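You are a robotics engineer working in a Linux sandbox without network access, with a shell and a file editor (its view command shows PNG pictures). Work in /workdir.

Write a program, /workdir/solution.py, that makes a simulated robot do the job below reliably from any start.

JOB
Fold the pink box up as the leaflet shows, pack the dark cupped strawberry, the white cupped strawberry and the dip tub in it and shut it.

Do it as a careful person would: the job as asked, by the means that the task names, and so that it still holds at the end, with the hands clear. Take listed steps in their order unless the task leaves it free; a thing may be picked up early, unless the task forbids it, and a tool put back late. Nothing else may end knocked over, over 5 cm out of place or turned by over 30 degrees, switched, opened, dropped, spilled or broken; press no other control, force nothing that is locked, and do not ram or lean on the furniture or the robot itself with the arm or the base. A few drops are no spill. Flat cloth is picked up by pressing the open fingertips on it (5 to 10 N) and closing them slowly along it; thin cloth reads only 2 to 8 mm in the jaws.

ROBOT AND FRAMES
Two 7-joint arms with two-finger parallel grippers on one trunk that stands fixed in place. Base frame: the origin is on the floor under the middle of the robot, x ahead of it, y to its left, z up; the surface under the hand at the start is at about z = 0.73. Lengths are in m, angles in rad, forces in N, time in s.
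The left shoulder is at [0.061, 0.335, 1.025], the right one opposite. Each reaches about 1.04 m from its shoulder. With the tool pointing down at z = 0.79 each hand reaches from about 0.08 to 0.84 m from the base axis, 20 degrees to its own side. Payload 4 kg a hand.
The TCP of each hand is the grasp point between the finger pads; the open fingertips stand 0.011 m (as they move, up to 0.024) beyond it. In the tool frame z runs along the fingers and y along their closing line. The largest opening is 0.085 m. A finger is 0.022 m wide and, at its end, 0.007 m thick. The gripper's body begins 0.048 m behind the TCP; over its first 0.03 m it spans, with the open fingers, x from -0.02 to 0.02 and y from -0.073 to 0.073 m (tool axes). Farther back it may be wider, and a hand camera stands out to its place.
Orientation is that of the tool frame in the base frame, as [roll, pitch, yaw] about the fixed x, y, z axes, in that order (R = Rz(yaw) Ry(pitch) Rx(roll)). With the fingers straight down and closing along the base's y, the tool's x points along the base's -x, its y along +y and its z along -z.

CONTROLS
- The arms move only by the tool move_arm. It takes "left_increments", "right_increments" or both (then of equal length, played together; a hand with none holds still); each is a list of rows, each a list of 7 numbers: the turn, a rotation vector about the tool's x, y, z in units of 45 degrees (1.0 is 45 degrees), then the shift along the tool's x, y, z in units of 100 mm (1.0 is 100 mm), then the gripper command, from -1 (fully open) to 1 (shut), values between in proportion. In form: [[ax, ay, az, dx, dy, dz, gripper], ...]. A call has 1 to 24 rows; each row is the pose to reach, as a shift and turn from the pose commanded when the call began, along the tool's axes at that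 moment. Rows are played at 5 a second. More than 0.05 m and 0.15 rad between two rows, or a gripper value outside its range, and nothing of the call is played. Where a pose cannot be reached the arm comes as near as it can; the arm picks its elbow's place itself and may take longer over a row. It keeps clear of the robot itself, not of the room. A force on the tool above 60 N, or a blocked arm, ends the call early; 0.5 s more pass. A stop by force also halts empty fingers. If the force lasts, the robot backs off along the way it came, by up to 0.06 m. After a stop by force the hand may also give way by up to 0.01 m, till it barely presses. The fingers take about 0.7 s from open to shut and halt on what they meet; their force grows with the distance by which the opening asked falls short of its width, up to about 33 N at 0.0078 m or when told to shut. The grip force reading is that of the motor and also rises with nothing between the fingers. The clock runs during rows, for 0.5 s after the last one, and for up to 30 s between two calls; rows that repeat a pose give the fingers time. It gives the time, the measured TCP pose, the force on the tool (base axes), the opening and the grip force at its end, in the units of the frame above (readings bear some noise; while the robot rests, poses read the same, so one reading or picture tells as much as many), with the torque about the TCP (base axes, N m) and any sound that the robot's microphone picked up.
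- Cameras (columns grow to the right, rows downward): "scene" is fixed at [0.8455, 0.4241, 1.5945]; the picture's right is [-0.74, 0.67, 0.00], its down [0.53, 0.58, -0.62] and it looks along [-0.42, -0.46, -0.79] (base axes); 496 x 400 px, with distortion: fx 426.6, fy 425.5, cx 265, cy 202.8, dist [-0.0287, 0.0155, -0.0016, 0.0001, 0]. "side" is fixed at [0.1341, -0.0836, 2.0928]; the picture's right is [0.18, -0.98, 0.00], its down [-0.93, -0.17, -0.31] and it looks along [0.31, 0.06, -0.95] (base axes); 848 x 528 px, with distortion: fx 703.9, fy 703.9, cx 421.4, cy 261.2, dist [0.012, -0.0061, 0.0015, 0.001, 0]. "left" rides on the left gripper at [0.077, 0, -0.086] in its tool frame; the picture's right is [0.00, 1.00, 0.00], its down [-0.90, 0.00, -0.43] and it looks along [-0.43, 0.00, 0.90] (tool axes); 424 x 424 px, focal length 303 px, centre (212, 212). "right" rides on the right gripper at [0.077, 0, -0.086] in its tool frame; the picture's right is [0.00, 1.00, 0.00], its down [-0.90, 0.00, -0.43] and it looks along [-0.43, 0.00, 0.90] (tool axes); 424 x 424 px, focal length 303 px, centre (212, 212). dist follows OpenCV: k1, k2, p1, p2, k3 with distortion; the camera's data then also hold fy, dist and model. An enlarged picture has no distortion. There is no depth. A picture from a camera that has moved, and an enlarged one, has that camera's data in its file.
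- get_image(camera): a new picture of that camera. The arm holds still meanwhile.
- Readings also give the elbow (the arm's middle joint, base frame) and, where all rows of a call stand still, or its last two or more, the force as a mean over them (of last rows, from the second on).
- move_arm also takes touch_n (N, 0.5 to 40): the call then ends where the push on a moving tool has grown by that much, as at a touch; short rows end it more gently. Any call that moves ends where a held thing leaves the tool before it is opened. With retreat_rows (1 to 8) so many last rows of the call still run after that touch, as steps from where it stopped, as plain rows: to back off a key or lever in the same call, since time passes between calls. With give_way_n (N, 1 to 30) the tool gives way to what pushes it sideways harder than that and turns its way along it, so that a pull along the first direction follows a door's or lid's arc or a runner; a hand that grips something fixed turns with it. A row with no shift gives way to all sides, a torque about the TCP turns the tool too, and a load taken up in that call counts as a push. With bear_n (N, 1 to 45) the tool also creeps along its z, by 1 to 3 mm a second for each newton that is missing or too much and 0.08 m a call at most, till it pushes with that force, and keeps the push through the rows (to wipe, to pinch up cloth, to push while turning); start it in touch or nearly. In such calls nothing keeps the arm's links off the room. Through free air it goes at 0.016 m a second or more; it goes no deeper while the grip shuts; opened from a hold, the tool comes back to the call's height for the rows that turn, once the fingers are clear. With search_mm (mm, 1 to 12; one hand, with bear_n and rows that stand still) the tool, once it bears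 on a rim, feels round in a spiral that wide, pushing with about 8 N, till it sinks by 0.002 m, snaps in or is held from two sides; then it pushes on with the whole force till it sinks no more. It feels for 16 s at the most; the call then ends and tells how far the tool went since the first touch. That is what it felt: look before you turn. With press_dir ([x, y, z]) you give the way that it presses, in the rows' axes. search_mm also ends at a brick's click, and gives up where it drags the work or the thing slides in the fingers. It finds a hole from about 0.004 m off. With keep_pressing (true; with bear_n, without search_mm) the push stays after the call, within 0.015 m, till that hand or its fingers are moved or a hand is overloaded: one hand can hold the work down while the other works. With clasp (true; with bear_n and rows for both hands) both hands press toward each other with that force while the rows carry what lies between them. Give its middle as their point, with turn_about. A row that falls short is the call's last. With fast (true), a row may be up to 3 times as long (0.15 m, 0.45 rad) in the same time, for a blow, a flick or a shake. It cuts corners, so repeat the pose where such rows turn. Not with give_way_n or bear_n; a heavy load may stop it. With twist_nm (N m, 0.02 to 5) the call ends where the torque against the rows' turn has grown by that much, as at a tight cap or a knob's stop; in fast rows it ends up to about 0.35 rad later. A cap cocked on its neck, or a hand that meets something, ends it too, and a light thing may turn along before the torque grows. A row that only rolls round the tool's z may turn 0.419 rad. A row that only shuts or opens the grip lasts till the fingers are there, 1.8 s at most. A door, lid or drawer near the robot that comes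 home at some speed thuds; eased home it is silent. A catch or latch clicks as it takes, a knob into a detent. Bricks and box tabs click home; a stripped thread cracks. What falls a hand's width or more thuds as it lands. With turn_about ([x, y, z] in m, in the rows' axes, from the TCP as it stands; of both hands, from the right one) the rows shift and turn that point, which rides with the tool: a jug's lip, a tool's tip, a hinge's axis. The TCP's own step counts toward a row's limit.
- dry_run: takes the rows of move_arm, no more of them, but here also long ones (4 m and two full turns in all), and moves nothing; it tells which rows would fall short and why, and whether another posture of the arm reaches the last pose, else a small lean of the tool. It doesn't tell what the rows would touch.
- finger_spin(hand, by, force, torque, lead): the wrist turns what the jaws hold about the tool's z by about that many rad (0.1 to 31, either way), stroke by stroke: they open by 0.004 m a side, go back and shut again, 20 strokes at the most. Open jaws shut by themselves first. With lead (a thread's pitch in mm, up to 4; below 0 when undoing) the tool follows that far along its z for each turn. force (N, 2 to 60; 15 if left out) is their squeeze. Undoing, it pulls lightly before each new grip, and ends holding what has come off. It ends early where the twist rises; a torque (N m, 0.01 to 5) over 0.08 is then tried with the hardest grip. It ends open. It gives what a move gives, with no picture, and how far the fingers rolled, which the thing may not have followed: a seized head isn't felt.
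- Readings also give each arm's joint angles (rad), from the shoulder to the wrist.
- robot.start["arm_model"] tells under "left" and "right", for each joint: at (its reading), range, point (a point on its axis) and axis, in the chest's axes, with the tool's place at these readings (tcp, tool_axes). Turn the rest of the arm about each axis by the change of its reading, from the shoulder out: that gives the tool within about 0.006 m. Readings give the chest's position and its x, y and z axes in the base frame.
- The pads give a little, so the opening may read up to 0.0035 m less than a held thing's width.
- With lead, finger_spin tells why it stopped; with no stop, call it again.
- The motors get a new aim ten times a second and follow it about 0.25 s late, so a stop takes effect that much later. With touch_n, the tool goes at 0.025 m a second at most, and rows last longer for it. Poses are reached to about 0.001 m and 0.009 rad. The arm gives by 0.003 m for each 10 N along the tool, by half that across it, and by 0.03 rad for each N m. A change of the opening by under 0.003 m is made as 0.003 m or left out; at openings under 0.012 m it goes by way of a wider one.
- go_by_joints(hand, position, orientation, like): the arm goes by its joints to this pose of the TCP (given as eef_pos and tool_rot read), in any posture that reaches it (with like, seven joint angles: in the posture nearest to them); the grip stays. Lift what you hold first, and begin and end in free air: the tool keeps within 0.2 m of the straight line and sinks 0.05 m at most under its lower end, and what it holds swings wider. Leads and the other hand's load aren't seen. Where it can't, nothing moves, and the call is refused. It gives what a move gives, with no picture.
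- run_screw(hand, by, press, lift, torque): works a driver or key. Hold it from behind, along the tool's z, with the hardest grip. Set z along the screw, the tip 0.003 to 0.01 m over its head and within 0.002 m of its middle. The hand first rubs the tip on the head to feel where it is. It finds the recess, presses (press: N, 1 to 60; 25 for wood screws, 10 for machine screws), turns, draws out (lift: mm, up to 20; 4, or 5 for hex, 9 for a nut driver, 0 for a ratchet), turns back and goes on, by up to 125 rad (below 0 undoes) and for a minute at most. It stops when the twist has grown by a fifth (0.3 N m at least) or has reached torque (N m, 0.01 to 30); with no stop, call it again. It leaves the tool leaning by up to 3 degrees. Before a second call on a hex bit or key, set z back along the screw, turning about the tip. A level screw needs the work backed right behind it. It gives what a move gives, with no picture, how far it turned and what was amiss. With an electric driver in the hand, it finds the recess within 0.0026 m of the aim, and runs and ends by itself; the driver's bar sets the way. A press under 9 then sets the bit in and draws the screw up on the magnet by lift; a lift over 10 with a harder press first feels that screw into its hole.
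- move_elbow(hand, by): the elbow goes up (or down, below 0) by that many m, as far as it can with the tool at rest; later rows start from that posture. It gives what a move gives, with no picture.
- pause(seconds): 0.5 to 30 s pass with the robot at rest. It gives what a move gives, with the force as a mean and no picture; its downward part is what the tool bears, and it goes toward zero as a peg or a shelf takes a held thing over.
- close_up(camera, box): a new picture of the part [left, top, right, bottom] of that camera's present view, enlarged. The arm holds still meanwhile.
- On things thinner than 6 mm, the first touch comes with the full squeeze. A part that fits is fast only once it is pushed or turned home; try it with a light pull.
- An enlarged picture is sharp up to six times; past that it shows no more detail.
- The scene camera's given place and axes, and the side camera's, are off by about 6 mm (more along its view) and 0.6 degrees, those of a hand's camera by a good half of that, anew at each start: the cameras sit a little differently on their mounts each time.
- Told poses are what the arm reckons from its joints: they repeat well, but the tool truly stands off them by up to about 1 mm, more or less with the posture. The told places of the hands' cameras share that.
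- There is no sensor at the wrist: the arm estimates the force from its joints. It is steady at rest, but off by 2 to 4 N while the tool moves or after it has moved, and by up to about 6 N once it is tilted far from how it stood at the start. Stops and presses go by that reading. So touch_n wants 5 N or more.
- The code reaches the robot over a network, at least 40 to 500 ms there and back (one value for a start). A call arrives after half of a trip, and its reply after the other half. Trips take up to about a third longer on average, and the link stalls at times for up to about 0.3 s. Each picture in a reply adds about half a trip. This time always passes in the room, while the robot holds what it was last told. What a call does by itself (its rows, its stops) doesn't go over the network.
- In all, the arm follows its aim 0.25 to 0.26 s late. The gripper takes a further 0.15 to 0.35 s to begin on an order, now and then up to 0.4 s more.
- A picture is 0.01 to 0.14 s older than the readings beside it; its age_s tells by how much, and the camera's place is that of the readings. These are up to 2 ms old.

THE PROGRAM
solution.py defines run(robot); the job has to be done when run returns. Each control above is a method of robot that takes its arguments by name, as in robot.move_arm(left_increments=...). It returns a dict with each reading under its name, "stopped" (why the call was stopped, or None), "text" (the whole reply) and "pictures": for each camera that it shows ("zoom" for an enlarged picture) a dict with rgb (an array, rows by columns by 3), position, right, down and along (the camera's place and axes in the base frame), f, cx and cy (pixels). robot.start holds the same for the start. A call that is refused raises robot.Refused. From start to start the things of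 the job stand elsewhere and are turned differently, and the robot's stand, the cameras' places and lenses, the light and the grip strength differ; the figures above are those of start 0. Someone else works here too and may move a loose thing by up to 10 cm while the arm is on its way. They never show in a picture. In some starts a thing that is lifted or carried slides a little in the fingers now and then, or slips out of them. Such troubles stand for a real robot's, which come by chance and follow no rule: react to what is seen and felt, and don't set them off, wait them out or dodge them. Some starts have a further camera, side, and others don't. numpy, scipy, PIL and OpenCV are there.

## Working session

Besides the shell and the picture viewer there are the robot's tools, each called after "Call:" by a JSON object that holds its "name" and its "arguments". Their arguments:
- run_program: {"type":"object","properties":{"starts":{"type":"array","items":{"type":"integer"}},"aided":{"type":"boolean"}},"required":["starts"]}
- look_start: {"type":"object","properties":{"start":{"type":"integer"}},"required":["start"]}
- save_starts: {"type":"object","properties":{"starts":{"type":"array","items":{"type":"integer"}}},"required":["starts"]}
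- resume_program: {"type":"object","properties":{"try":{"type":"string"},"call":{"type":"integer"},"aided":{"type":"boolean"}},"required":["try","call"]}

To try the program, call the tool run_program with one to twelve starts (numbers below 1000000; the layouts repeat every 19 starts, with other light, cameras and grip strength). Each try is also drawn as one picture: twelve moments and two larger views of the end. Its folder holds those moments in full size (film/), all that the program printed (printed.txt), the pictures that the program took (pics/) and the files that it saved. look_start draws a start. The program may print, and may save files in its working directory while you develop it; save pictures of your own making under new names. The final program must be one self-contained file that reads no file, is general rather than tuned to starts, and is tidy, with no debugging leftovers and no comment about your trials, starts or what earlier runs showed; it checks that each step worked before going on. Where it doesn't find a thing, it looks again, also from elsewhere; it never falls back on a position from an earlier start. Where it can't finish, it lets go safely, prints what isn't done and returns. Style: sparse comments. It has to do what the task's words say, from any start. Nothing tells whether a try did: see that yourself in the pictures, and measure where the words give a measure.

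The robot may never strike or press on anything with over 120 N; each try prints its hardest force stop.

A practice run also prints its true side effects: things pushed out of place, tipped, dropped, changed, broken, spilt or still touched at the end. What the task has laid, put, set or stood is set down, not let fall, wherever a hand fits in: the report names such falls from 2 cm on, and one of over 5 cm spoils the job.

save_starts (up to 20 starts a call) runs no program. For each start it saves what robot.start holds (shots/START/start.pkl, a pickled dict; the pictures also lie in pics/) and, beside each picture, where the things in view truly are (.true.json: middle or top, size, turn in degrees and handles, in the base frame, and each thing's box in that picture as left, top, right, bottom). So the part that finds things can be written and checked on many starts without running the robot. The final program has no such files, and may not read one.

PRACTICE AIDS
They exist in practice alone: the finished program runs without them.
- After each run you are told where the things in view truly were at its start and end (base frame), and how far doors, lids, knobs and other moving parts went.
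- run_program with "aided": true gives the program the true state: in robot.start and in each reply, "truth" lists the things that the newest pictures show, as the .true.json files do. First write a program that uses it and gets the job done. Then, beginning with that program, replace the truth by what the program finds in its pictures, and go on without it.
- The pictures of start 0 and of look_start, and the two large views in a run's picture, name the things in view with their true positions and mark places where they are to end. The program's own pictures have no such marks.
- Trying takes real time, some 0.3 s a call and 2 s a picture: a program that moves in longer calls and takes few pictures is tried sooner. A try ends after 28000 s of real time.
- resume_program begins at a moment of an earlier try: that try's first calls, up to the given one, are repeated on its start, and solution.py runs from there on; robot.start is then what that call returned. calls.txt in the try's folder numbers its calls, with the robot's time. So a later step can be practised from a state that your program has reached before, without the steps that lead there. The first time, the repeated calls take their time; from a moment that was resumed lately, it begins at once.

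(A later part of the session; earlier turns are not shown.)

```bash
cd /workdir && sed -n 1,420p dev/final.py
```

```text
"""Folds the pink box in the leaflet's order, packs two strawberries and the dip tub, and shuts it.

A jointed model of the blank is fitted to the hand cameras' pictures after every step. Folded card springs back,
so each crease is bent well beyond where it is to rest, while the other hand holds the base down.
Places on the box are (u, v, z) in mm from the middle of its base, with v toward the lid; angles are in degrees.
"""
import re
from contextlib import suppress

import cv2
import numpy as np
from scipy.optimize import least_squares
from scipy.spatial.transform import Rotation

TABLE = 0.730
HANDS = ('left', 'right')
OTHER = {'left': 'right', 'right': 'left'}
SHOULDER = {'left': np.array([0.061, 0.335, 1.025]), 'right': np.array([0.061, -0.335, 1.025])}
DOWN = np.diag([-1.0, 1.0, -1.0])


class Halt(Exception):
    """A move did not go as meant; the step can be tried again."""


class Stuck(Exception):
    """The job cannot go on."""


def vec(*a):
    return np.array(a, float)


def turn(x=0.0, y=0.0, z=0.0):
    return Rotation.from_rotvec([x, y, z], degrees=True).as_matrix()


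def sind(a):
    return np.sin(np.radians(a))


def cosd(a):
    return np.cos(np.radians(a))


def reach(w):
    """How far the fingertips stand beyond the TCP at opening w (mm)."""
    return np.sqrt(57.15 ** 2 - (w / 2 - 5.3) ** 2) - 32.9


def bearing(d):
    return np.degrees(np.arctan2(d[1], d[0]))


def heading(R, near):
    """Where the hand's camera stands about the upright, as the angle that lies nearest to near."""
    return (bearing((R[0, 0] - R[1, 1], R[1, 0] + R[0, 1])) - near + 180) % 360 - 180 + near


class Frame:
    """A place on the table; local coordinates are in mm, angles in degrees."""

    def __init__(self, x, y, yaw):
        self.x, self.y, self.yaw = x, y, yaw
        self.o, self.R = vec(x, y, TABLE), turn(z=yaw)

    def world(self, p):
        return self.o + np.asarray(p, float) @ self.R.T / 1000

    def local(self, p):
        return (np.asarray(p, float) - self.o) @ self.R * 1000

    def pose(self, tip, head, lean=(0, 0), w=0.0, off=(0, 0)):
        """Tool pose with its camera toward head and its body leaning along lean. The point
        that lies off from the middle of the fingertips (local axes, upright) comes to tip."""
        tilt = self.R @ turn(-lean[1], lean[0])
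        p = self.world(tip) - tilt @ vec(off[0], off[1], -reach(w)) / 1000
        return p, tilt @ turn(z=head - 180) @ DOWN, w


def apart(a, b):
    return np.linalg.norm(a.o - b.o) * 1000


def wrist(pose):
    return pose[0] - pose[1][:, 2] * 0.31


def in_reach(h, pose):
    """The pose, leaned about its fingertips to or from the shoulder as far as the arm's reach asks."""
    p, R, w = pose
    tip = p + R[:, 2] * reach(w) / 1000
    for _ in range(25):
        arm = wrist((p, R)) - SHOULDER[h]
        if 0.275 < np.linalg.norm(arm) < 0.705:
            break
        R = turn(*vec(arm[1], -arm[0], 0) / np.hypot(*arm[:2]) * np.sign(np.linalg.norm(arm) - 0.5)) @ R
        p = tip - R[:, 2] * reach(w) / 1000
    return p, R, w


class Arms:
    """Moves the hands through poses (position, axes, opening in mm), keeping track of what is commanded."""

    def __init__(self, robot):
        self.robot, self.last, self.pressing = robot, robot.start, {}
        self.aim = {h: (*self.pose(h), self.opening(h)) for h in HANDS}

    def pose(self, h):
        return (np.array(self.last[h + '_eef_pos']),
                Rotation.from_euler('xyz', self.last[h + '_tool_rot']).as_matrix())

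    def opening(self, h):
        return self.last[h + '_opening'] * 1000

    def holds(self, h):
        return self.opening(h) > self.aim[h][2] + 1

    def force(self, h):
        return np.array(self.last[h + '_contact_force'])

    def rows(self, h, way, step, spin):
        p, R, w = self.aim[h]
        out = []
        for p1, R1, w1 in way:
            rv = Rotation.from_matrix(R.T @ R1).as_rotvec()
            n = int(np.ceil(max(np.linalg.norm(p1 - p) * 1000 / step, np.linalg.norm(rv) / spin, 1) - 1e-6))
            out += [(p + (p1 - p) * t, R @ Rotation.from_rotvec(rv * t).as_matrix(), w + (w1 - w) * t)
                    for t in np.arange(1, n + 1) / n]
            p, R, w = p1, R1, w1
        return out

    def increments(self, h, way):
        p0, R0, _ = self.aim[h]
        return [np.r_[Rotation.from_matrix(R0.T @ R).as_rotvec(degrees=True) / 45, R0.T @ (p - p0) * 10,
                      np.clip(1 - 2 * w / 85, -1, 1)].tolist() for p, R, w in way]

    def move(self, step=30, spin=0.145, carrying=False, **args):
        """Takes each named hand through its list of poses. True if touch_n ended the move."""
        ways = {h: self.rows(h, args.pop(h), step, spin) for h in HANDS if h in args}
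        done, n = 0, max(map(len, ways.values()))
        while done < n:
            part = {h: (way + way[-1:] * n)[done:min(done + 24, n)] for h, way in ways.items()}
            increments = {h + '_increments': self.increments(h, way) for h, way in part.items()}
            self.last = self.robot.move_arm(**increments, **args)
            why = self.last['stopped'] or ''.join(re.findall(r'out of reach.*', self.last['text'])[:1])
            if not why:
                self.aim.update({h: way[-1] for h, way in part.items()})
                done += 24
                continue
            row = int((re.findall(r'row (\d+)', why) or [1])[0])
            wanted = {**self.aim, **{h: way[min(row, len(way)) - 1] for h, way in part.items()}}
            touched = 'as much as was asked' in why
            # A stop makes the measured poses the commanded ones, which takes the press off a holding hand.
            eased = [h for h in self.pressing if h not in ways and self.force(h)[2] < 20]
            for h in HANDS:
                p, R = self.pose(h)
                if touched and h in ways:
                    line = wanted[h][0] - self.aim[h][0]
                    p, R = self.aim[h][0] + line * (line @ (p - self.aim[h][0])) / (line @ line + 1e-12), wanted[h][1]
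                if h in ways or h in eased or h not in self.pressing:
                    self.aim[h] = p, R, wanted[h][2]
            if eased:
                self.move(step=10, **{h: [wanted[h]] * 2 for h in eased})
            if touched:
                return True
            miss = max(np.linalg.norm(self.aim[h][0] - wanted[h][0]) for h in ways)
            if not ('left the tool' in why and not carrying or 'out of reach' in why and miss < 0.004):
                raise Halt(why)
            rest = {h: way[done + row:] for h, way in ways.items() if way[done + row:]}
            return bool(rest) and self.move(step, spin, carrying, **rest, **args)
        return False

    def both(self, pairs, step):
        self.move(step, **{h: [pair[h] for pair in pairs] for h in HANDS})

    def swing(self, h, like):
        """Brings the arm into the posture nearest to these joint angles; the hand comes back to where it is."""
        p, R, w = self.aim[h]
        with suppress(self.robot.Refused):
            self.last = self.robot.go_by_joints(hand=h, position=p.tolist(), like=like,
                                                orientation=Rotation.from_matrix(R).as_euler('xyz').tolist())
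            if self.last['stopped']:
                self.aim[h] = (*self.pose(h), w)

    def wait(self, seconds):
        self.last = self.robot.pause(seconds=seconds)

    def tip(self, h, frame):
        p, R = self.pose(h)
        return frame.local(p + R[:, 2] * reach(self.opening(h)) / 1000)

    def route(self, h, goal, height):
        """Poses that lead up to a height, across (turning the way the wrist allows) and down to goal."""
        p0, R0, w0 = self.aim[h]
        p1, R1, w1 = goal
        roll = np.degrees(self.last[h + '_joint angles'][6]) * (1 if h == 'right' else -1)
        h0 = heading(R0, bearing(wrist(self.aim[h]) - self.last[h + '_elbow']) + roll)
        h1 = heading(R1, bearing(wrist(goal) - SHOULDER[h]))
        tilt0, tilt1 = (Rotation.from_matrix(R @ DOWN.T @ turn(z=180 - a)).as_rotvec() for R, a in ((R0, h0), (R1, h1)))
        a, b = (vec(p[0], p[1], max(p[2], TABLE + height / 1000)) for p in (p0, p1))
        n = int(max(abs(h1 - h0) / 8, np.linalg.norm(b - a) / 0.045, np.linalg.norm(tilt1 - tilt0) / 0.1)) + 1
        way = [(a, R0, w0)] if a[2] > p0[2] + 0.002 else []
        for t in np.arange(1, n + 1) / n:
            R = Rotation.from_rotvec(tilt0 + (tilt1 - tilt0) * t).as_matrix() @ turn(z=h0 + (h1 - h0) * t - 180) @ DOWN
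            way.append((a + (b - a) * t, R, w1))
        return [in_reach(h, pose) for pose in way + [goal, goal]]

    def go(self, height=110, carrying=False, **goals):
        self.move(step=48, carrying=carrying, **{h: self.route(h, goal, height) for h, goal in goals.items()})

    def lower(self, h, pose, **args):
        """Goes to a pose where nothing should be in the way, feeling for it."""
        if self.move(touch_n=14, **{h: [pose]}, **args):
            raise Halt('something is in the way')


def band(v0, v1, half0, half1=None):
    half1 = half1 or half0
    return [(-half0, v0), (half0, v0), (half1, v1), (-half1, v1)]


def blank():
    """The panels as they lie flat: name -> (parent, a point on the crease, direction away from it, outline)."""
    panels = {
        'base': (None, (0, 0), (0, 1), band(-76.5, 76.5, 91.5)),
        'front': ('base', (0, -76.5), (0, -1), band(-76.5, -125.7, 93)),
        'rim': ('front', (0, -125.7), (0, -1), band(-125.7, -132.4, 89.5)),
        'inner': ('rim', (0, -132.4), (0, -1), band(-132.4, -180.5, 89, 86)),
        'back': ('base', (0, 76.5), (0, 1), band(76.5, 125.8, 91.5)),
        'lid': ('back', (0, 125.8), (0, 1), band(125.8, 269, 87)),
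        'flap': ('lid', (0, 269), (0, 1), band(269, 309, 81.5, 70.5)),
    }
    for su, name in SIDES.items():
        outline = band(-73.2, 73.2, 24.65) + vec(116.15, 0)
        panels[name + ' side'] = ('base', (su * 91.5, 0), (su, 0), outline * (su, 1))
        for sv, end, ear in ((-1, 133.2, ' front ear'), (1, 129.7, ' back ear')):
            outline = vec((94.5, 73.2), (139.3, 73.2), (139.3, end - 19), (129.3, end), (94.5, end))
            panels[name + ear] = (name + ' side', (0, sv * 73.2), (0, sv), outline * (su, sv))
        outline = vec((87, 131), (95, 133), (102, 137), (110, 145), (118, 156), (128.5, 176), (128.5, 246), (87, 261))
        panels[name + ' wing'] = ('lid', (su * 87, 0), (su, 0), outline * (su, 1))
    return panels


SIDES = {-1: 'left', 1: 'right'}
PANELS = blank()


def faces(angles, eye):
    """Outlines (box frame) of the panels' faces that an eye sees, with the creases at these angles."""
    placed, outlines = {None: (np.eye(3), vec(0, 0, 1.5))}, []
    for name, (parent, crease, out, outline) in PANELS.items():
        R, t = placed[parent]
        if angles.get(name):
            fold = turn(out[1] * angles[name], -out[0] * angles[name])
            R, t = R @ fold, t + R @ (np.eye(3) - fold)[:, :2] @ crease
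        placed[name] = R, t
        points = np.asarray(outline) @ R[:, :2].T + t
        outlines.append(points + 1.5 * R[:, 2] * np.sign((eye - points[0]) @ R[:, 2]))
    return outlines


class View:
    """A picture, with the error of its camera's mount (mm, degrees; camera axes)."""

    def __init__(self, picture, mount=None):
        self.picture, self.mount = picture, np.zeros(6) if mount is None else mount
        self.eye = np.array(picture['position'])
        self.axes = np.array([picture[k] for k in ('right', 'down', 'along')])
        rgb = np.asarray(picture['rgb'], np.float32)
        self.red, self.light = rgb[..., 0] - rgb[..., 1], np.log(rgb.mean(2) + 8)
        r, g, b = np.moveaxis(np.log(cv2.GaussianBlur(rgb, (0, 0), 1.3) + 8), 2, 0)
        self.green, self.redness = np.log(rgb[..., 1] + 16), np.log((rgb[..., 0] + 16) / (rgb[..., 1] + 16))
        magenta, lit = (r + b) / 2 - g, g > np.log(45)
        magenta -= np.percentile(cv2.blur(magenta, (7, 7))[lit], 2)
        # 1 on the pink card, -1 on the table, 0 on what may hide either.
        self.card = np.float32((magenta > 0.2) & (r > np.log(55))) - ((magenta < 0.06) & lit)

    def project(self, points):
        c = self.picture
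        q = (points - self.eye) @ self.axes.T @ turn(*self.mount[3:]).T + self.mount[:3] / 1000
        x, y = np.moveaxis(q[..., :2] / np.maximum(q[..., 2:], 0.02), -1, 0)
        if c.get('dist') is not None:
            r2 = np.minimum(x * x + y * y, 1)
            x, y = vec(x, y) * (1 + r2 * (c['dist'][0] + r2 * c['dist'][1]))
        return np.stack([c['f'] * x + c['cx'], c.get('fy', c['f']) * y + c['cy']], -1) - 0.5

    def read(self, image, pixels, outside=0.0):
        grid = np.float32(pixels).reshape(len(pixels), -1, 2)
        return cv2.remap(image, grid, None, cv2.INTER_LINEAR, borderValue=outside).reshape(pixels.shape[:-1])

    def cover(self, box, angles):
        mask = np.zeros(self.card.shape, np.uint8)
        for outline in faces(angles, box.local(self.eye)):
            cv2.fillConvexPoly(mask, np.int32(self.project(box.world(outline)) * 16), 1, shift=4)
        return np.float32(cv2.morphologyEx(mask, cv2.MORPH_CLOSE, np.ones((5, 5))))

    def mismatch(self, box, angles):
        """How many pixels show table where the model is, or card where it is not, away from its edge."""
        cover = cv2.blur(self.cover(box, angles), (5, 5))
        return np.sum((cover > 0.99) & (self.card < 0)) + np.sum((cover < 0.01) & (self.card > 0))

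    def edges(self, box, angles, span):
        """Pairs points on the model's silhouette with the card's edge within span pixels."""
        outlines = faces(angles, box.local(self.eye))
        corners = np.concatenate(outlines)
        first = np.cumsum([0] + [len(o) for o in outlines])
        ends = np.concatenate([np.roll(np.arange(a, b), -1) for a, b in zip(first, first[1:])])
        mix = []
        for i, j in enumerate(ends):
            n = int(np.linalg.norm(corners[j] - corners[i]) / 7)
            mix += [np.bincount((i, j), (1 - t, t), len(corners)) for t in (np.arange(n) + 0.5) / max(n, 1)]
        mix = np.array(mix)
        at = self.project(box.world(mix @ corners))
        start = np.argmax((mix > 0) & (mix[:, ends] > 0), 1)
        along = self.project(box.world(corners[ends[start]])) - self.project(box.world(corners[start]))
        along /= np.linalg.norm(along, axis=1, keepdims=True) + 1e-9
        cover = self.cover(box, angles)
        normal = along[:, ::-1] * (1, -1)
        side = self.read(cover, at - 2.5 * normal, np.nan) - self.read(cover, at + 2.5 * normal, np.nan)
        keep = np.abs(side) > 0.9
        mix, at, along, normal = mix[keep], at[keep], along[keep], normal[keep] * np.sign(side[keep, None])
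        if not keep.any():
            return mix, at, normal, 0
        steps = np.arange(-span - 1, span + 1.1, 0.5)
        line = at[:, None] + steps[:, None] * normal[:, None]
        red = np.mean([self.read(self.red, line + k * along[:, None], np.nan) for k in range(-2, 3)], 0)
        drop = np.nan_to_num(red[:, :-4] - red[:, 4:])
        near = abs(np.arange(drop.shape[1]) - np.argmax(drop, 1)[:, None]) <= 3
        weight = np.maximum(drop - drop.max(1, keepdims=True) / 2, 0) * near
        found = at + normal * (weight @ steps[2:-2] / (weight.sum(1) + 1e-9))[:, None]
        inside, outside = (self.read(self.card, found + k * normal) for k in (-3, 3))
        good = (drop.max(1) > 8) & (inside > 0.5) & (outside < 0.5)
        return mix[good], found[good], normal[good], len(at)


def fit(views, box, angles, free=(), mounts=(), spans=(12, 6, 3)):
    """Fits the box's place, the free creases and the listed mounts to the card's edges.
    Gives place, angles and the share of the silhouette that was found where it belongs."""
    def unpack(x):
        for i, mount in enumerate(mounts):
            mount[:] = x[3 + len(free) + 6 * i:][:6]
        return (Frame(box.x + x[0] / 1000, box.y + x[1] / 1000, box.yaw + x[2]),
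                {**angles, **{name: angles.get(name, 0) + a for name, a in zip(free, x[3:])}})

    def misses(x):
        frame, now = unpack(x)
        gaps = []
        for view, (mix, found, normal, _) in zip(views, pairs):
            points = frame.world(mix @ np.concatenate(faces(now, frame.local(view.eye))))
            gaps.append(((view.project(points) - found) * normal).sum(1))
        return np.concatenate(gaps)

    def cost(x):
        gaps = misses(x) * 4 / span
        return np.r_[np.sign(gaps) * np.sqrt(np.log1p(gaps ** 2)) * span / 4, x / spread]

    spread = np.r_[30, 30, 10, [5] * len(free), [4, 4, 4, 0.4, 0.4, 0.4] * len(mounts)]
    x = np.concatenate([np.zeros(3 + len(free)), *mounts])
    for span in spans:
        pairs = [view.edges(*unpack(x), span) for view in views]
        x = least_squares(cost, x, x_scale=spread, max_nfev=12).x
    hits = np.split(np.abs(misses(x)) < 1.5, np.cumsum([len(p[0]) for p in pairs]))
    return (*unpack(x), min(hit.sum() / max(p[3], 40) for hit, p in zip(hits, pairs)))


def search(views, around, angles, far, yaws):
    """The place within far mm and these turns where the model covers most card and least table."""
    points, chance = [], np.random.default_rng(0)
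    for o in faces(angles, vec(0, 0, 1000)):
        for b, c in zip(o[1:], o[2:]):
            count = round(np.linalg.norm(np.cross(b - o[0], c - o[0])) / 400)
            points += list(chance.dirichlet((1, 1, 1), count) @ (o[0], b, c))
    for shifts, turns in ((np.arange(-far, far + 1, 14.0), yaws), (np.arange(-12, 13, 3.0), np.arange(-6, 7, 2))):
        grid = np.stack(np.meshgrid(shifts, shifts, [0]), -1).reshape(-1, 1, 3) / 1000
        frames = [Frame(around.x, around.y, around.yaw + a) for a in turns]
        score = np.array([sum(v.read(v.card, v.project(f.world(points) + grid)).sum(1) for v in views) for f in frames])
        i, j = np.unravel_index(np.argmax(score), score.shape)
        around = Frame(*(around.o + grid[j, 0])[:2], frames[i].yaw)
    return around


def measure(view, box, angles, names):
    """As fit, but first tries each named crease at all its angles, with a leaning to the one expected."""
    for name in names:
        def merit(a):
            return -view.mismatch(box, {**angles, name: a}) - 1.5 * abs(a - angles[name])

        angles = {**angles, name: max(np.arange(-70 if 'ear' in name else 0, 111, 5.0), key=merit)}
    return fit([view], box, angles, list(names))


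def blur(image, sigma):
    return cv2.GaussianBlur(image, (0, 0), sigma)


def shifted(image, x, y):
    return cv2.warpAffine(image, np.float32([[1, 0, -x], [0, 1, -y]]), image.shape[::-1], borderValue=np.nan)


def top_view(view, image, around, z, far):
    """The picture laid on the plane at height z, one pixel a millimetre."""
    steps = np.arange(-far, far + 1.0)
    return view.read(image, view.project(around.world(np.stack(np.meshgrid(steps, steps, [z]), -1)[:, :, 0])), np.nan)


def peak(score, around):
    row, column = np.unravel_index(np.argmax(np.nan_to_num(score)), score.shape)
    far = len(score) // 2
    return Frame(*around.world((column - far, row - far, 0))[:2], around.yaw), score[row, column], (row, column)


def find_tubs(view, around, far):
    """Finds the tub's pale lid by its edge and the red ring that is printed on it."""
    def rings(image, radii):
        top = blur(top_view(view, image, around, 35, far + 28), 0.8)
        return np.array([[shifted(top, r * cosd(a), r * sind(a)) for a in range(0, 360, 15)] for r in radii])

    def stands_out(step, inside, outside, grain):
        return np.clip(step / (abs(inside - outside) + abs(inside - np.roll(inside, 1, 0)) + grain), -1, 1).mean(0)
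```

```bash
cd /workdir && sed -n 420,820p dev/final.py
```

```text
        return np.clip(step / (abs(inside - outside) + abs(inside - np.roll(inside, 1, 0)) + grain), -1, 1).mean(0)

    inside, on, outside, beyond = rings(view.green, (15.5, 18.5, 21.5, 27))
    score = 0.35 * stands_out((inside + outside) / 2 - on, inside, outside, 0.01)
    score += 0.3 * stands_out(outside - beyond, inside, outside, 0.05)
    inside, on, outside = rings(view.redness, (15.5, 18.5, 21.5))
    score += 0.35 * stands_out(on - np.maximum(inside, outside), inside, outside, 0.008)
    tub, best, _ = peak(blur(score, 0.6), around)
    return [tub] if best > 0.34 else []


def ovals(view, around, far, yaws):
    """How much of a cup's oval about each place is darker within than without, or of another tint."""
    light, red, card = (top_view(view, image, around, 18, far + 32) for image in (view.green, view.redness, view.card))
    light, body, ground = blur(light, 0.8), blur(red, 2.5), blur(red, 1.2)
    sign = np.where(blur(card, 1.5) > 0.5, -1.0, 1.0)

    def step(yaw, a):
        def at(image, r):
            return shifted(image, *(turn(z=yaw) @ ((26 + r) * cosd(a), (21 + r) * sind(a), 0))[:2])

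        darker, tinted = at(light, 2) - at(light, -2), (at(body, -5) - at(ground, 3)) * at(sign, 5)
        return np.clip(np.maximum(darker / 0.5, tinted / 0.2), 0, 1)

    return blur(np.max([np.mean([step(yaw, a) for a in range(0, 360, 15)], 0) for yaw in yaws], 0), 1)[32:-32, 32:-32]


def find_berries(view, around, far, least=0.63):
    """The cupped berries in sight, darkest first; each frame's x runs along its berry, across the stripes."""
    score, found = ovals(view, around, far, range(0, 180, 30)), []
    radius, tubs = np.hypot(*np.mgrid[-32:33, -32:33]), find_tubs(view, around, far + 20)
    for _ in range(8):
        berry, best, (row, column) = peak(score, around)
        cv2.circle(score, (int(column), int(row)), 30, 0, -1)
        if not best > least - 0.07:
            break
        light, red = (blur(top_view(view, image, berry, 30, 32), 0.8) for image in (view.green, view.redness))
        slopes = [(dx + 1j * dy)[radius < 14] for dy, dx in (np.gradient(light / 4), np.gradient(red))]
        grain = sum((s * s / (abs(s * s) + 1e-4)).mean() for s in slopes) / 2
        if not abs(grain) > 0.19 or any(apart(tub, berry) < 32 for tub in tubs):
            continue
        berry = Frame(berry.x, berry.y, berry.yaw + np.angle(grain, deg=True) / 2)
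        berry, best, _ = peak(ovals(view, berry, 8, [0]), berry)
        darkness = 5 * red[radius < 14].mean() - np.median(light[radius < 14]) + np.nanmedian(light[radius > 30])
        if best > least:
            found.append((-darkness, len(found), berry))
    return [berry for *_, berry in sorted(found)]


def find_lumps(view, box, known):
    """What else lies in the box, such as a thing that has tipped over; the bare floor shows no fine detail."""
    top, found = top_view(view, view.green, box, 18, 90), []
    floor = np.pad(np.ones((111, 157)), ((32, 38), (12, 12)))
    for _ in range(3):
        for thing in known + found:
            cv2.circle(floor, tuple(int(x) + 90 for x in box.local(thing.o)[:2]), 34, 0, -1)
        lump, share, _ = peak(cv2.blur((abs(blur(top, 1) - blur(top, 2.5)) > 0.06) * floor, (37, 37)), box)
        found += [lump] * int(share > 0.2)
    return found


# Where the wrists come nearest to and farthest from their shoulders while they work on the box.
WRISTS = {'left': ((-135, 70, 330), (-114, 330, 400), (25, 590, 240), (25, -60, 520), (200, 25, 410)),
          'right': ((-135, -70, 330), (140, -90, 340), (15, 37, 310))}


def room_map(views, box):
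    """How far (mm) each place, in 4 mm cells from (0, -600), lies from whatever is not seen to be bare table."""
    cells = np.stack(np.meshgrid(np.arange(250), np.arange(300), [0]), -1)[:, :, 0] * 0.004 + (0, -0.6, TABLE)
    bare = np.uint8(np.any([view.read(view.card, view.project(cells)) < -0.9 for view in views], 0))
    for outline in faces({}, vec(0, 0, 1000)):
        cv2.fillConvexPoly(bare, np.int32((box.world(outline)[:, :2] + (0, 0.6)) * 250 + 0.5), 1)
    bare = cv2.morphologyEx(cv2.medianBlur(bare, 3), cv2.MORPH_CLOSE, np.ones((5, 5)))
    return (cv2.distanceTransform(bare, cv2.DIST_L2, 5) - cv2.distanceTransform(1 - bare, cv2.DIST_L2, 5)) * 4


def best_place(room, box):
    """A place nearby with room for the fingers all round and both arms in reach; None if the box's own will do."""
    rim = np.concatenate([np.linspace(a, b, int(np.linalg.norm(a - b) / 25), endpoint=False)
                          for o in faces({}, vec(0, 0, 1000)) for a, b in zip(o, np.roll(o, 1, 0))])
    weight = np.where(rim[:, 0] < -80, 0.03, 0.5)

    def cost(frame, shifts):
        cells = np.float32((frame.world(rim)[:, :2] + shifts[:, None, :2] + (0, 0.6)) * 250)
        total = np.maximum(32 - cv2.remap(room, cells, None, cv2.INTER_LINEAR), 0) ** 2 @ weight
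        for h, points in WRISTS.items():
            far = np.linalg.norm(frame.world(points) + shifts[:, None] - SHOULDER[h], axis=2) * 1000
            total += (4 * np.maximum(298 - far, 0) ** 2 + 0.3 * np.maximum(far - 695, 0) ** 2).sum(1)
        return total + (shifts ** 2).sum(1) * 1e4 + 0.1 * (frame.yaw - box.yaw) ** 2

    steps = np.arange(-0.14, 0.141, 0.008)
    shifts = np.stack(np.meshgrid(steps, steps, [0]), -1).reshape(-1, 3)
    frames = [Frame(box.x, box.y, yaw) for yaw in range(-15, 26, 5)]
    costs = np.array([cost(frame, shifts) for frame in frames])
    i, j = np.unravel_index(np.argmin(costs), costs.shape)
    if cost(box, np.zeros((1, 3)))[0] > costs[i, j] + 400:
        return Frame(*(box.o + shifts[j])[:2], frames[i].yaw)
    return None


def hold(arms, box, h, at, head, lean):
    """Presses the shut fingertips on the card with up to 38 N and no sideways push."""
    tip = vec(*at, 3 + 9 * sind(np.hypot(*lean)))

    def pose(shift):
        return box.pose(tip + shift, head, lean)

    arms.go(**{h: pose((0, 0, 58))})
    arms.lower(h, pose((0, 0, 4)))
    arms.pressing[h] = pose((0, 0, 0))
    back = box.local(SHOULDER[h])[:2] - at
    shift = vec(*back / np.linalg.norm(back) * 3, -15)
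    for _ in range(2):
        arms.move(step=6, **{h: [pose(shift)] * 3})
        force = box.R.T @ arms.force(h)
        if force[2] < 8:
            raise Halt('nothing under the holding hand')
        shift[:2] += np.clip(force[:2] * 0.5, -4, 4)
        shift *= min(38 / force[2], 34 / np.linalg.norm(shift))
    arms.move(step=6, **{h: [pose(shift)] * 2})


def let_go(arms):
    for h in list(arms.pressing):
        p, R, w = arms.pressing.pop(h)
        arms.move(step=8, **{h: [(p, R, w), (p, R, w), (p + (0, 0, 0.012), R, w)]})


def back_off(arms):
    """Opens the working hands a little where they grip, and draws them up."""
    for h in [h for h in HANDS if h not in arms.pressing]:
        p, R, _ = arms.aim[h]
        w = min(85, arms.opening(h) + 12 * (arms.last[h + '_gripper_force'] > 3))
        with suppress(Halt, arms.robot.Refused):
            arms.move(**{h: [(p, R, w)]})
            arms.move(step=10, **{h: [in_reach(h, (p + (0, 0, 0.03), R, w))]})


def slide(arms, box, goal):
    """Both hands press lightly on the card and take it along to goal."""
    def at(t, z):
        frame = Frame(*(box.o + (goal.o - box.o) * t)[:2], box.yaw + (goal.yaw - box.yaw) * t)
        return {'left': in_reach('left', frame.pose((15, 190, z), 90, (0, 12))),
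                'right': in_reach('right', frame.pose((0, -15, z), 270, (0, -12)))}

    arms.go(**at(0, 58))
    arms.both([at(0, 12), at(0, 4), at(0, -1), at(0, -1)], 12)
    arms.both([at(t, -1) for t in np.linspace(0, 1, 16)], 8)
    arms.both([at(1, 4), at(1, 12), at(1, 58)], 15)


def raise_side(arms, box, h, su, push, wary):
    """Lifts a flat side by friction on its edge (with push), takes it anew from below and bends it far over."""
    length, low, depth = 49.3, -1.3, 11

    def pad(r, z, w=45.0):
        return box.pose((su * (91.5 + r), 35, z), 90, (su * 4.5, 0), w, (su * w / 2, 0))

    arms.go(**{h: pad(length + 5, 58, 75)})
    if push:
        arms.lower(h, pad(length + 5, 8, 75))
        # Where the table ends just beyond the card, the finger has to come in above its edge.
        for z in (low, 1)[wary:]:
            way = [pad(length + 4, z + 0.6, 75), pad(length + 1, z, 75), pad(length - 1, z, 75)]
            arms.move(step=4, **{h: way + [pad(length - 4, low, 75)] * 2})
            edge = su * arms.tip(h, box)[0] - 91.5 + 37.5
            if edge < length + 1.2:
                break
        way = [pad(edge - push / 2, low, 75), pad(edge - push, low, 75)]
        for a in range(0, 56, 6):
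            r = edge - push * np.interp(a, (20, 50), (1, 0.5))
            way.append(pad(r * cosd(a), low + r * sind(a), 75))
        arms.move(**{h: way})
        way = [pad(length * cosd(30) + 2, length * sind(50), 70), pad(length + 3, length * sind(35), 55)]
        arms.move(step=12, **{h: way})
    way = [pad(length + 3, 2, 55), pad(length, 2, 55)]
    for a in range(26, 91, 8):
        overlap, w = np.interp(a, (26, 66), (20, depth)), np.interp(a, (55, 90), (55, 45))
        way.append(pad(length * cosd(a) + 1.5 * sind(a), max(2, length * sind(a) + 1.5 - overlap), w))
    r = length - depth
    over = [pad(r * cosd(a) + 1.5 * sind(a), r * sind(a) + 1.5 - 1.5 * cosd(a)) for a in np.linspace(90, 171, 9)[1:]]
    arms.move(step=12, **{h: way + over})
    # The ears meet the base and resist, so the arm gives; this makes up for it.
    for _ in range(2):
        miss = np.clip(pad(-39, 15)[0] - arms.pose(h)[0], -0.006, 0.006)
        arms.move(step=4, **{h: [(arms.aim[h][0] + miss, *over[-1][1:])] * 2})
    arms.wait(4)
    arms.move(**{h: over[-2::-2] + [pad(10, r + 2), pad(14, length + 12)]})


def turn_ear(arms, box, h, su, sv, head, start):
    """Sweeps the shut fingers round an ear's upright hinge."""
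    def at(a, z=10):
        along, normal = vec(-su * sind(a), sv * cosd(a)), vec(su * cosd(a), sv * sind(a))
        half = 7 * abs(normal[0]) + 11 * abs(normal[1])
        tip = vec(su * 92.5, sv * 73.2) + along * 40 + normal * (half + 1.5)
        return in_reach(h, box.pose((*tip, z), head, normal * np.interp(a, (70, 110), (0, 12))))

    arms.go(**{h: at(start, 60)})
    arms.lower(h, at(start))
    arms.move(step=16, **{h: [at(a) for a in np.linspace(start + 20, 158, 18)]})
    arms.wait(3)
    arms.move(step=16, **{h: [at(a) for a in np.linspace(158, 75, 5)[1:]] + [at(75, 62)]})


def nudge_side(arms, box, h, su, deep):
    def at(u, z):
        return in_reach(h, box.pose((su * u, -50, z), 270))

    arms.go(70, **{h: at(116, 60)})
    arms.move(step=10, **{h: [at(116, 34), at(101, 34)] + [at(96 - deep, 34)] * 3 + [at(110, 36), at(112, 62)]})


def raise_front(arms, box, h, push):
    """Lifts the front panel by friction on its far edge, in three strokes as its creases give."""
    out, length, low = vec(0, -1), 103.5, -1.3

    def pad(r, z, tilt, w=82.0):
        return box.pose((0, -76.5 - r, z + 7 * sind(tilt) - 0.6), 360, out * tilt, w, out * w / 2)

    def arc(top, overlap, tilt):
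        way = [pad(edge + 4, low + 0.6, tilt), pad(edge + 1, low, tilt), pad(edge - push, low, tilt)]
        for a in np.r_[0:15:2, 15:top + 1:4]:
            r = edge - push * np.interp(a, (40, 85), (1, 0))
            way.append(pad(r * cosd(a), low + max(0, r * sind(a) - overlap), tilt, np.interp(a, (50, 85), (82, 45))))
        return way

    arms.go(**{h: pad(length + 4, 50, 3.5)})
    arms.lower(h, pad(length + 4, 6, 3.5))
    way = [pad(length + 3, low + 0.6, 3.5), pad(length + 1, low, 3.5)] + [pad(length - 5, low, 3.5)] * 2
    arms.move(step=5, **{h: way})
    edge = -76.5 - arms.tip(h, box)[1] + 41
    arms.move(step=8, **{h: arc(35, 0, 3.5)[2:] + [pad(edge + 4, 45, 6), pad(edge + 4, 12, 6)]})
    arms.move(step=8, **{h: arc(47, 1, 6)})
    arms.move(step=16, **{h: [pad(edge * cosd(35) + 6, 66, 8), pad(edge + 4, 35, 8), pad(edge + 4, 10, 8)]})
    arms.move(step=10, **{h: arc(91, 10, 8)})
    arms.wait(2)
    arms.move(step=16, **{h: [pad(r, z, 8, 45) for r, z in ((30, 92), (60, 88), (90, 88))]})


def roll_front(arms, box, h):
    """Pushes the front panel up and over the ears, and pinches its two walls together."""
    def inner(v, z, w=0.0):
        return box.pose((0, v, z), 360, w=w, off=(0, w / 2))

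    def outer(w, z=3.5):
        return box.pose((0, -78, z), 360, w=w, off=(0, -w / 2))

    arms.go(**{h: inner(-179, 90)})
    way = [inner(-179, 52)] + [inner(-85 - 103.5 * cosd(a), max(52, 103.5 * sind(a) - 19)) for a in range(35, 91, 5)]
    way += [inner(-85 + 45 * sind(a), 56 + 29 * cosd(a)) for a in range(10, 91, 10)]
    arms.move(step=16, **{h: way})
    arms.move(step=3, **{h: [inner(-40, 56, 48)]})
    way = [inner(-41, 42, 48), inner(-43, 32, 44), inner(-45, 24, 40), inner(-47, 13, 38), inner(-48, 3.5, 36)]
    arms.move(step=4, **{h: way})
    arms.move(step=1.5, **{h: [outer(28), outer(18), outer(8)]})
    for w in (0, 8, 20):
        arms.move(**{h: [(*outer(9)[:2], w)]})
    arms.move(step=10, **{h: [(*outer(9, 70)[:2], 20)]})


def press_rim(arms, box, h):
    """Presses the tabs into their slots. True if they click, or if the rim stands as low as they let it."""
    arms.go(70, **{h: box.pose((0, -72, 62), 360)})
    arms.move(step=4, **{h: [box.pose((0, -72, 38), 360)]})
    home = 'click' in arms.last['text'] or 48 < arms.tip(h, box)[2] < 52
    arms.move(step=8, **{h: [box.pose((0, -72, 70), 360)]})
    return home


def on_lid(wall, lid, s, d=0.0):
    """(v, z) of the point s along the lid from its crease and d below its middle plane."""
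    slope = wall + lid
    return vec(76.5 + 49.3 * cosd(wall) + s * cosd(slope) - d * sind(slope),
               1.5 + 49.3 * sind(wall) + s * sind(slope) + d * cosd(slope))


def on_flap(box, u, wall, lid, flap, r, w=0.0):
    """Tool pose in the plane of the flap, with the fingertips r from its crease."""
    v, z = on_lid(wall, lid, 143.2 + r * cosd(flap), r * sind(flap))
    return box.pose((u, v, z), 360, (0, 90 - wall - lid - flap), w)


def pinch(arms, h, pose):
    arms.move(step=12, **{h: [pose] * 2})
    arms.move(**{h: [(*pose[:2], 0)] * 3})
    if not 1 < arms.opening(h) < 6:
        raise Halt('the card is not between the fingers')


def scoop_lid(arms, box, h, push):
    """Lifts the flat lid by friction on its edge till a gap stays under it, and slips a finger into that."""
    length, low = 232.5, -1.3

    def pad(r, a=0.0, z=low, lean=4.5, w=75.0):
        return box.pose((25, 76.5 + r * cosd(a), z + r * sind(a)), 360, (0, lean), w, (0, w / 2))

    arms.go(**{h: pad(length + 5, 0, 50)})
    arms.lower(h, pad(length + 5, 0, 6))
    arms.move(step=5, **{h: [pad(length + 4, 0, low + 0.6), pad(length + 1)] + [pad(length - 4)] * 2})
    edge = arms.tip(h, box)[1] - 76.5 + 37.5
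    arms.move(step=10, **{h: [pad(edge - push - max(0, a - 16) / 6, a) for a in np.r_[0:4, 4:33:2]]})
    way = [pad(edge - push + 14 - a / 2, a) for a in range(28, 7, -4)]
    arms.move(step=14, **{h: way + [pad(edge + 10, 0, 16, 45, 60)]})
    arms.move(step=6, **{h: [pad(edge + 6, 0, 6, 45, 60)] * 2 + [pad(edge - 10, 0, 6, 45, 60)]})
    way = [pad(edge - 10 - 12 * t * t, 22 * t, 6 - 7 * t, 45 + 17 * t, 60 - 20 * t) for t in np.linspace(0, 1, 14)]
    arms.move(step=10, **{h: way})


def raise_lid(arms, box, h, wall, lid, push):
    """Takes the lid by its flap and stands the back wall up; merely pushed, the lid's own crease would give instead."""
    def at(angles, r=18, w=0.0):
        return on_flap(box, 25, *angles, 0, r, w)

    start, up, rest = (wall, lid), (86, 20), (38, 12)
    if wall + lid < 22:
        scoop_lid(arms, box, h, push)
        start = (11, 19)
    else:
        arms.go(270, **{h: at(start, 65, 40)})
    pinch(arms, h, at(start, 18, 30))
    arms.move(step=16, carrying=True, **{h: [at(a) for a in np.linspace(start, up, 20)]})
    arms.wait(4)
    arms.move(step=16, carrying=True, **{h: [at(a) for a in np.linspace(up, rest, 12)]})
    arms.move(**{h: [at(rest, 18, 30)]})
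    arms.move(step=15, **{h: [at(rest, 65, 30)]})


def fold_wing(arms, box, h, su, wall, lid, wing):
    """Pinches a wing from the top of the raised lid and turns it about its crease."""
    def at(a, s=106, w=0.0):
        crease = vec(-su * cosd(a), sind(a)) * 27
        return box.pose((su * 87, *on_lid(wall, lid, s)), 360 - su * a, (0, 90 - wall - lid), w, crease)

    arms.go(240, **{h: at(wing, 200, 44)})
    pinch(arms, h, at(wing, 106, 44))
    arms.move(carrying=True, **{h: [at(a) for a in np.r_[np.linspace(wing, 100, 16), np.linspace(100, 49, 8)]]})
    arms.move(**{h: [at(49, 106, 20)]})
    arms.move(step=15, **{h: [at(49, 200, 20)]})


def fold_flap(arms, box, h, wall, lid, flap):
    """Pinches the flap and folds it over; the lid swings back meanwhile, which keeps the hand above the box."""
    def at(angles, r=16, w=0.0):
        return on_flap(box, -58, *angles, r, w)

    start, low, bent, rest = (wall, lid, flap), (4, 10, 115), (4, 10, 142), (18, 16, 85)
    arms.go(240, **{h: at(start, 65, 44)})
    pinch(arms, h, at(start, 16, 44))
    way = [at(a) for a in np.r_[np.linspace(start, low, 18), np.linspace(low, bent, 6)]]
    arms.move(step=16, carrying=True, **{h: way})
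    arms.wait(4)
    arms.move(step=16, carrying=True, **{h: [at(a) for a in np.linspace(bent, rest, 10)]})
    arms.move(**{h: [at(rest, 16, 20)]})
    arms.move(step=15, **{h: [at(rest, 60, 20)]})


def push_lid(arms, box, h):
    """Pushes the lid up from behind till the back wall stands."""
    def behind(wall, lid, lean):
        m = min(lean, 90 - wall - lid)
        v, z = on_lid(wall, lid, 143.2, -1.5) - 22 * vec(sind(m), cosd(m))
        return box.pose((0, v, z), 90, (0, lean), off=(0, -11))

    arms.go(230, **{h: box.pose((0, 300, 55), 90, (0, 30), off=(0, -11))})
    arms.move(step=14, **{h: [behind(a, 16, np.interp(a, (10, 50, 90), (35, 20, 10))) for a in range(10, 91, 4)]})
    arms.move(step=12, **{h: [behind(90, a, 10) for a in range(20, 37, 4)]})
    arms.wait(4)
    way = [behind(90 - a, 36 - a / 2, 10) for a in range(8, 49, 8)]
    arms.move(step=20, **{h: way + [box.pose((0, 250, 200), 90, (0, 10))] * 2})


def at_thing(frame, z, width, spare=-6):
    return (*in_reach('right', frame.pose((0, 0, z), 0, w=width))[:2], width + spare)


def grasp(arms, thing, width, z):
    arms.move(right=[at_thing(thing, 60, width, 16)] * 2)
    arms.lower('right', at_thing(thing, z, width, 16))
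    arms.move(right=[at_thing(thing, z, width)])
    if abs(arms.opening('right') - width) > 4:
        raise Halt('the grip does not fit')


def set_down(arms, width, z):
    """Lowers what the hand still holds till it stands, and lets go."""
    p, R, w = arms.aim['right']
    if arms.holds('right'):
        arms.move(touch_n=6, carrying=True, right=[(vec(*p[:2], TABLE + (z - 2 + reach(width)) / 1000), R, w)])
    p, R, _ = arms.aim['right']
    arms.move(right=[(p, R, width + 12)])
    arms.move(step=15, right=[(p + (0, 0, 0.07), R, width + 12)])


def tuck_wings(arms, box, wall, lid):
    """Each hand folds a wing in with its front finger and pushes the lid on with its rear one."""
    def at(wall, lid, u, w, ahead=0.0, deepest=24.0):
        poses = {}
        for h, su in (('left', 1), ('right', -1)):
            lean = (14, 4) if su > 0 else (np.interp(u, (100, 128), (-14, -6)), np.interp(u, (100, 128), (-4, -8)))
            across = vec(-su * sind(20), cosd(20), 0)
```

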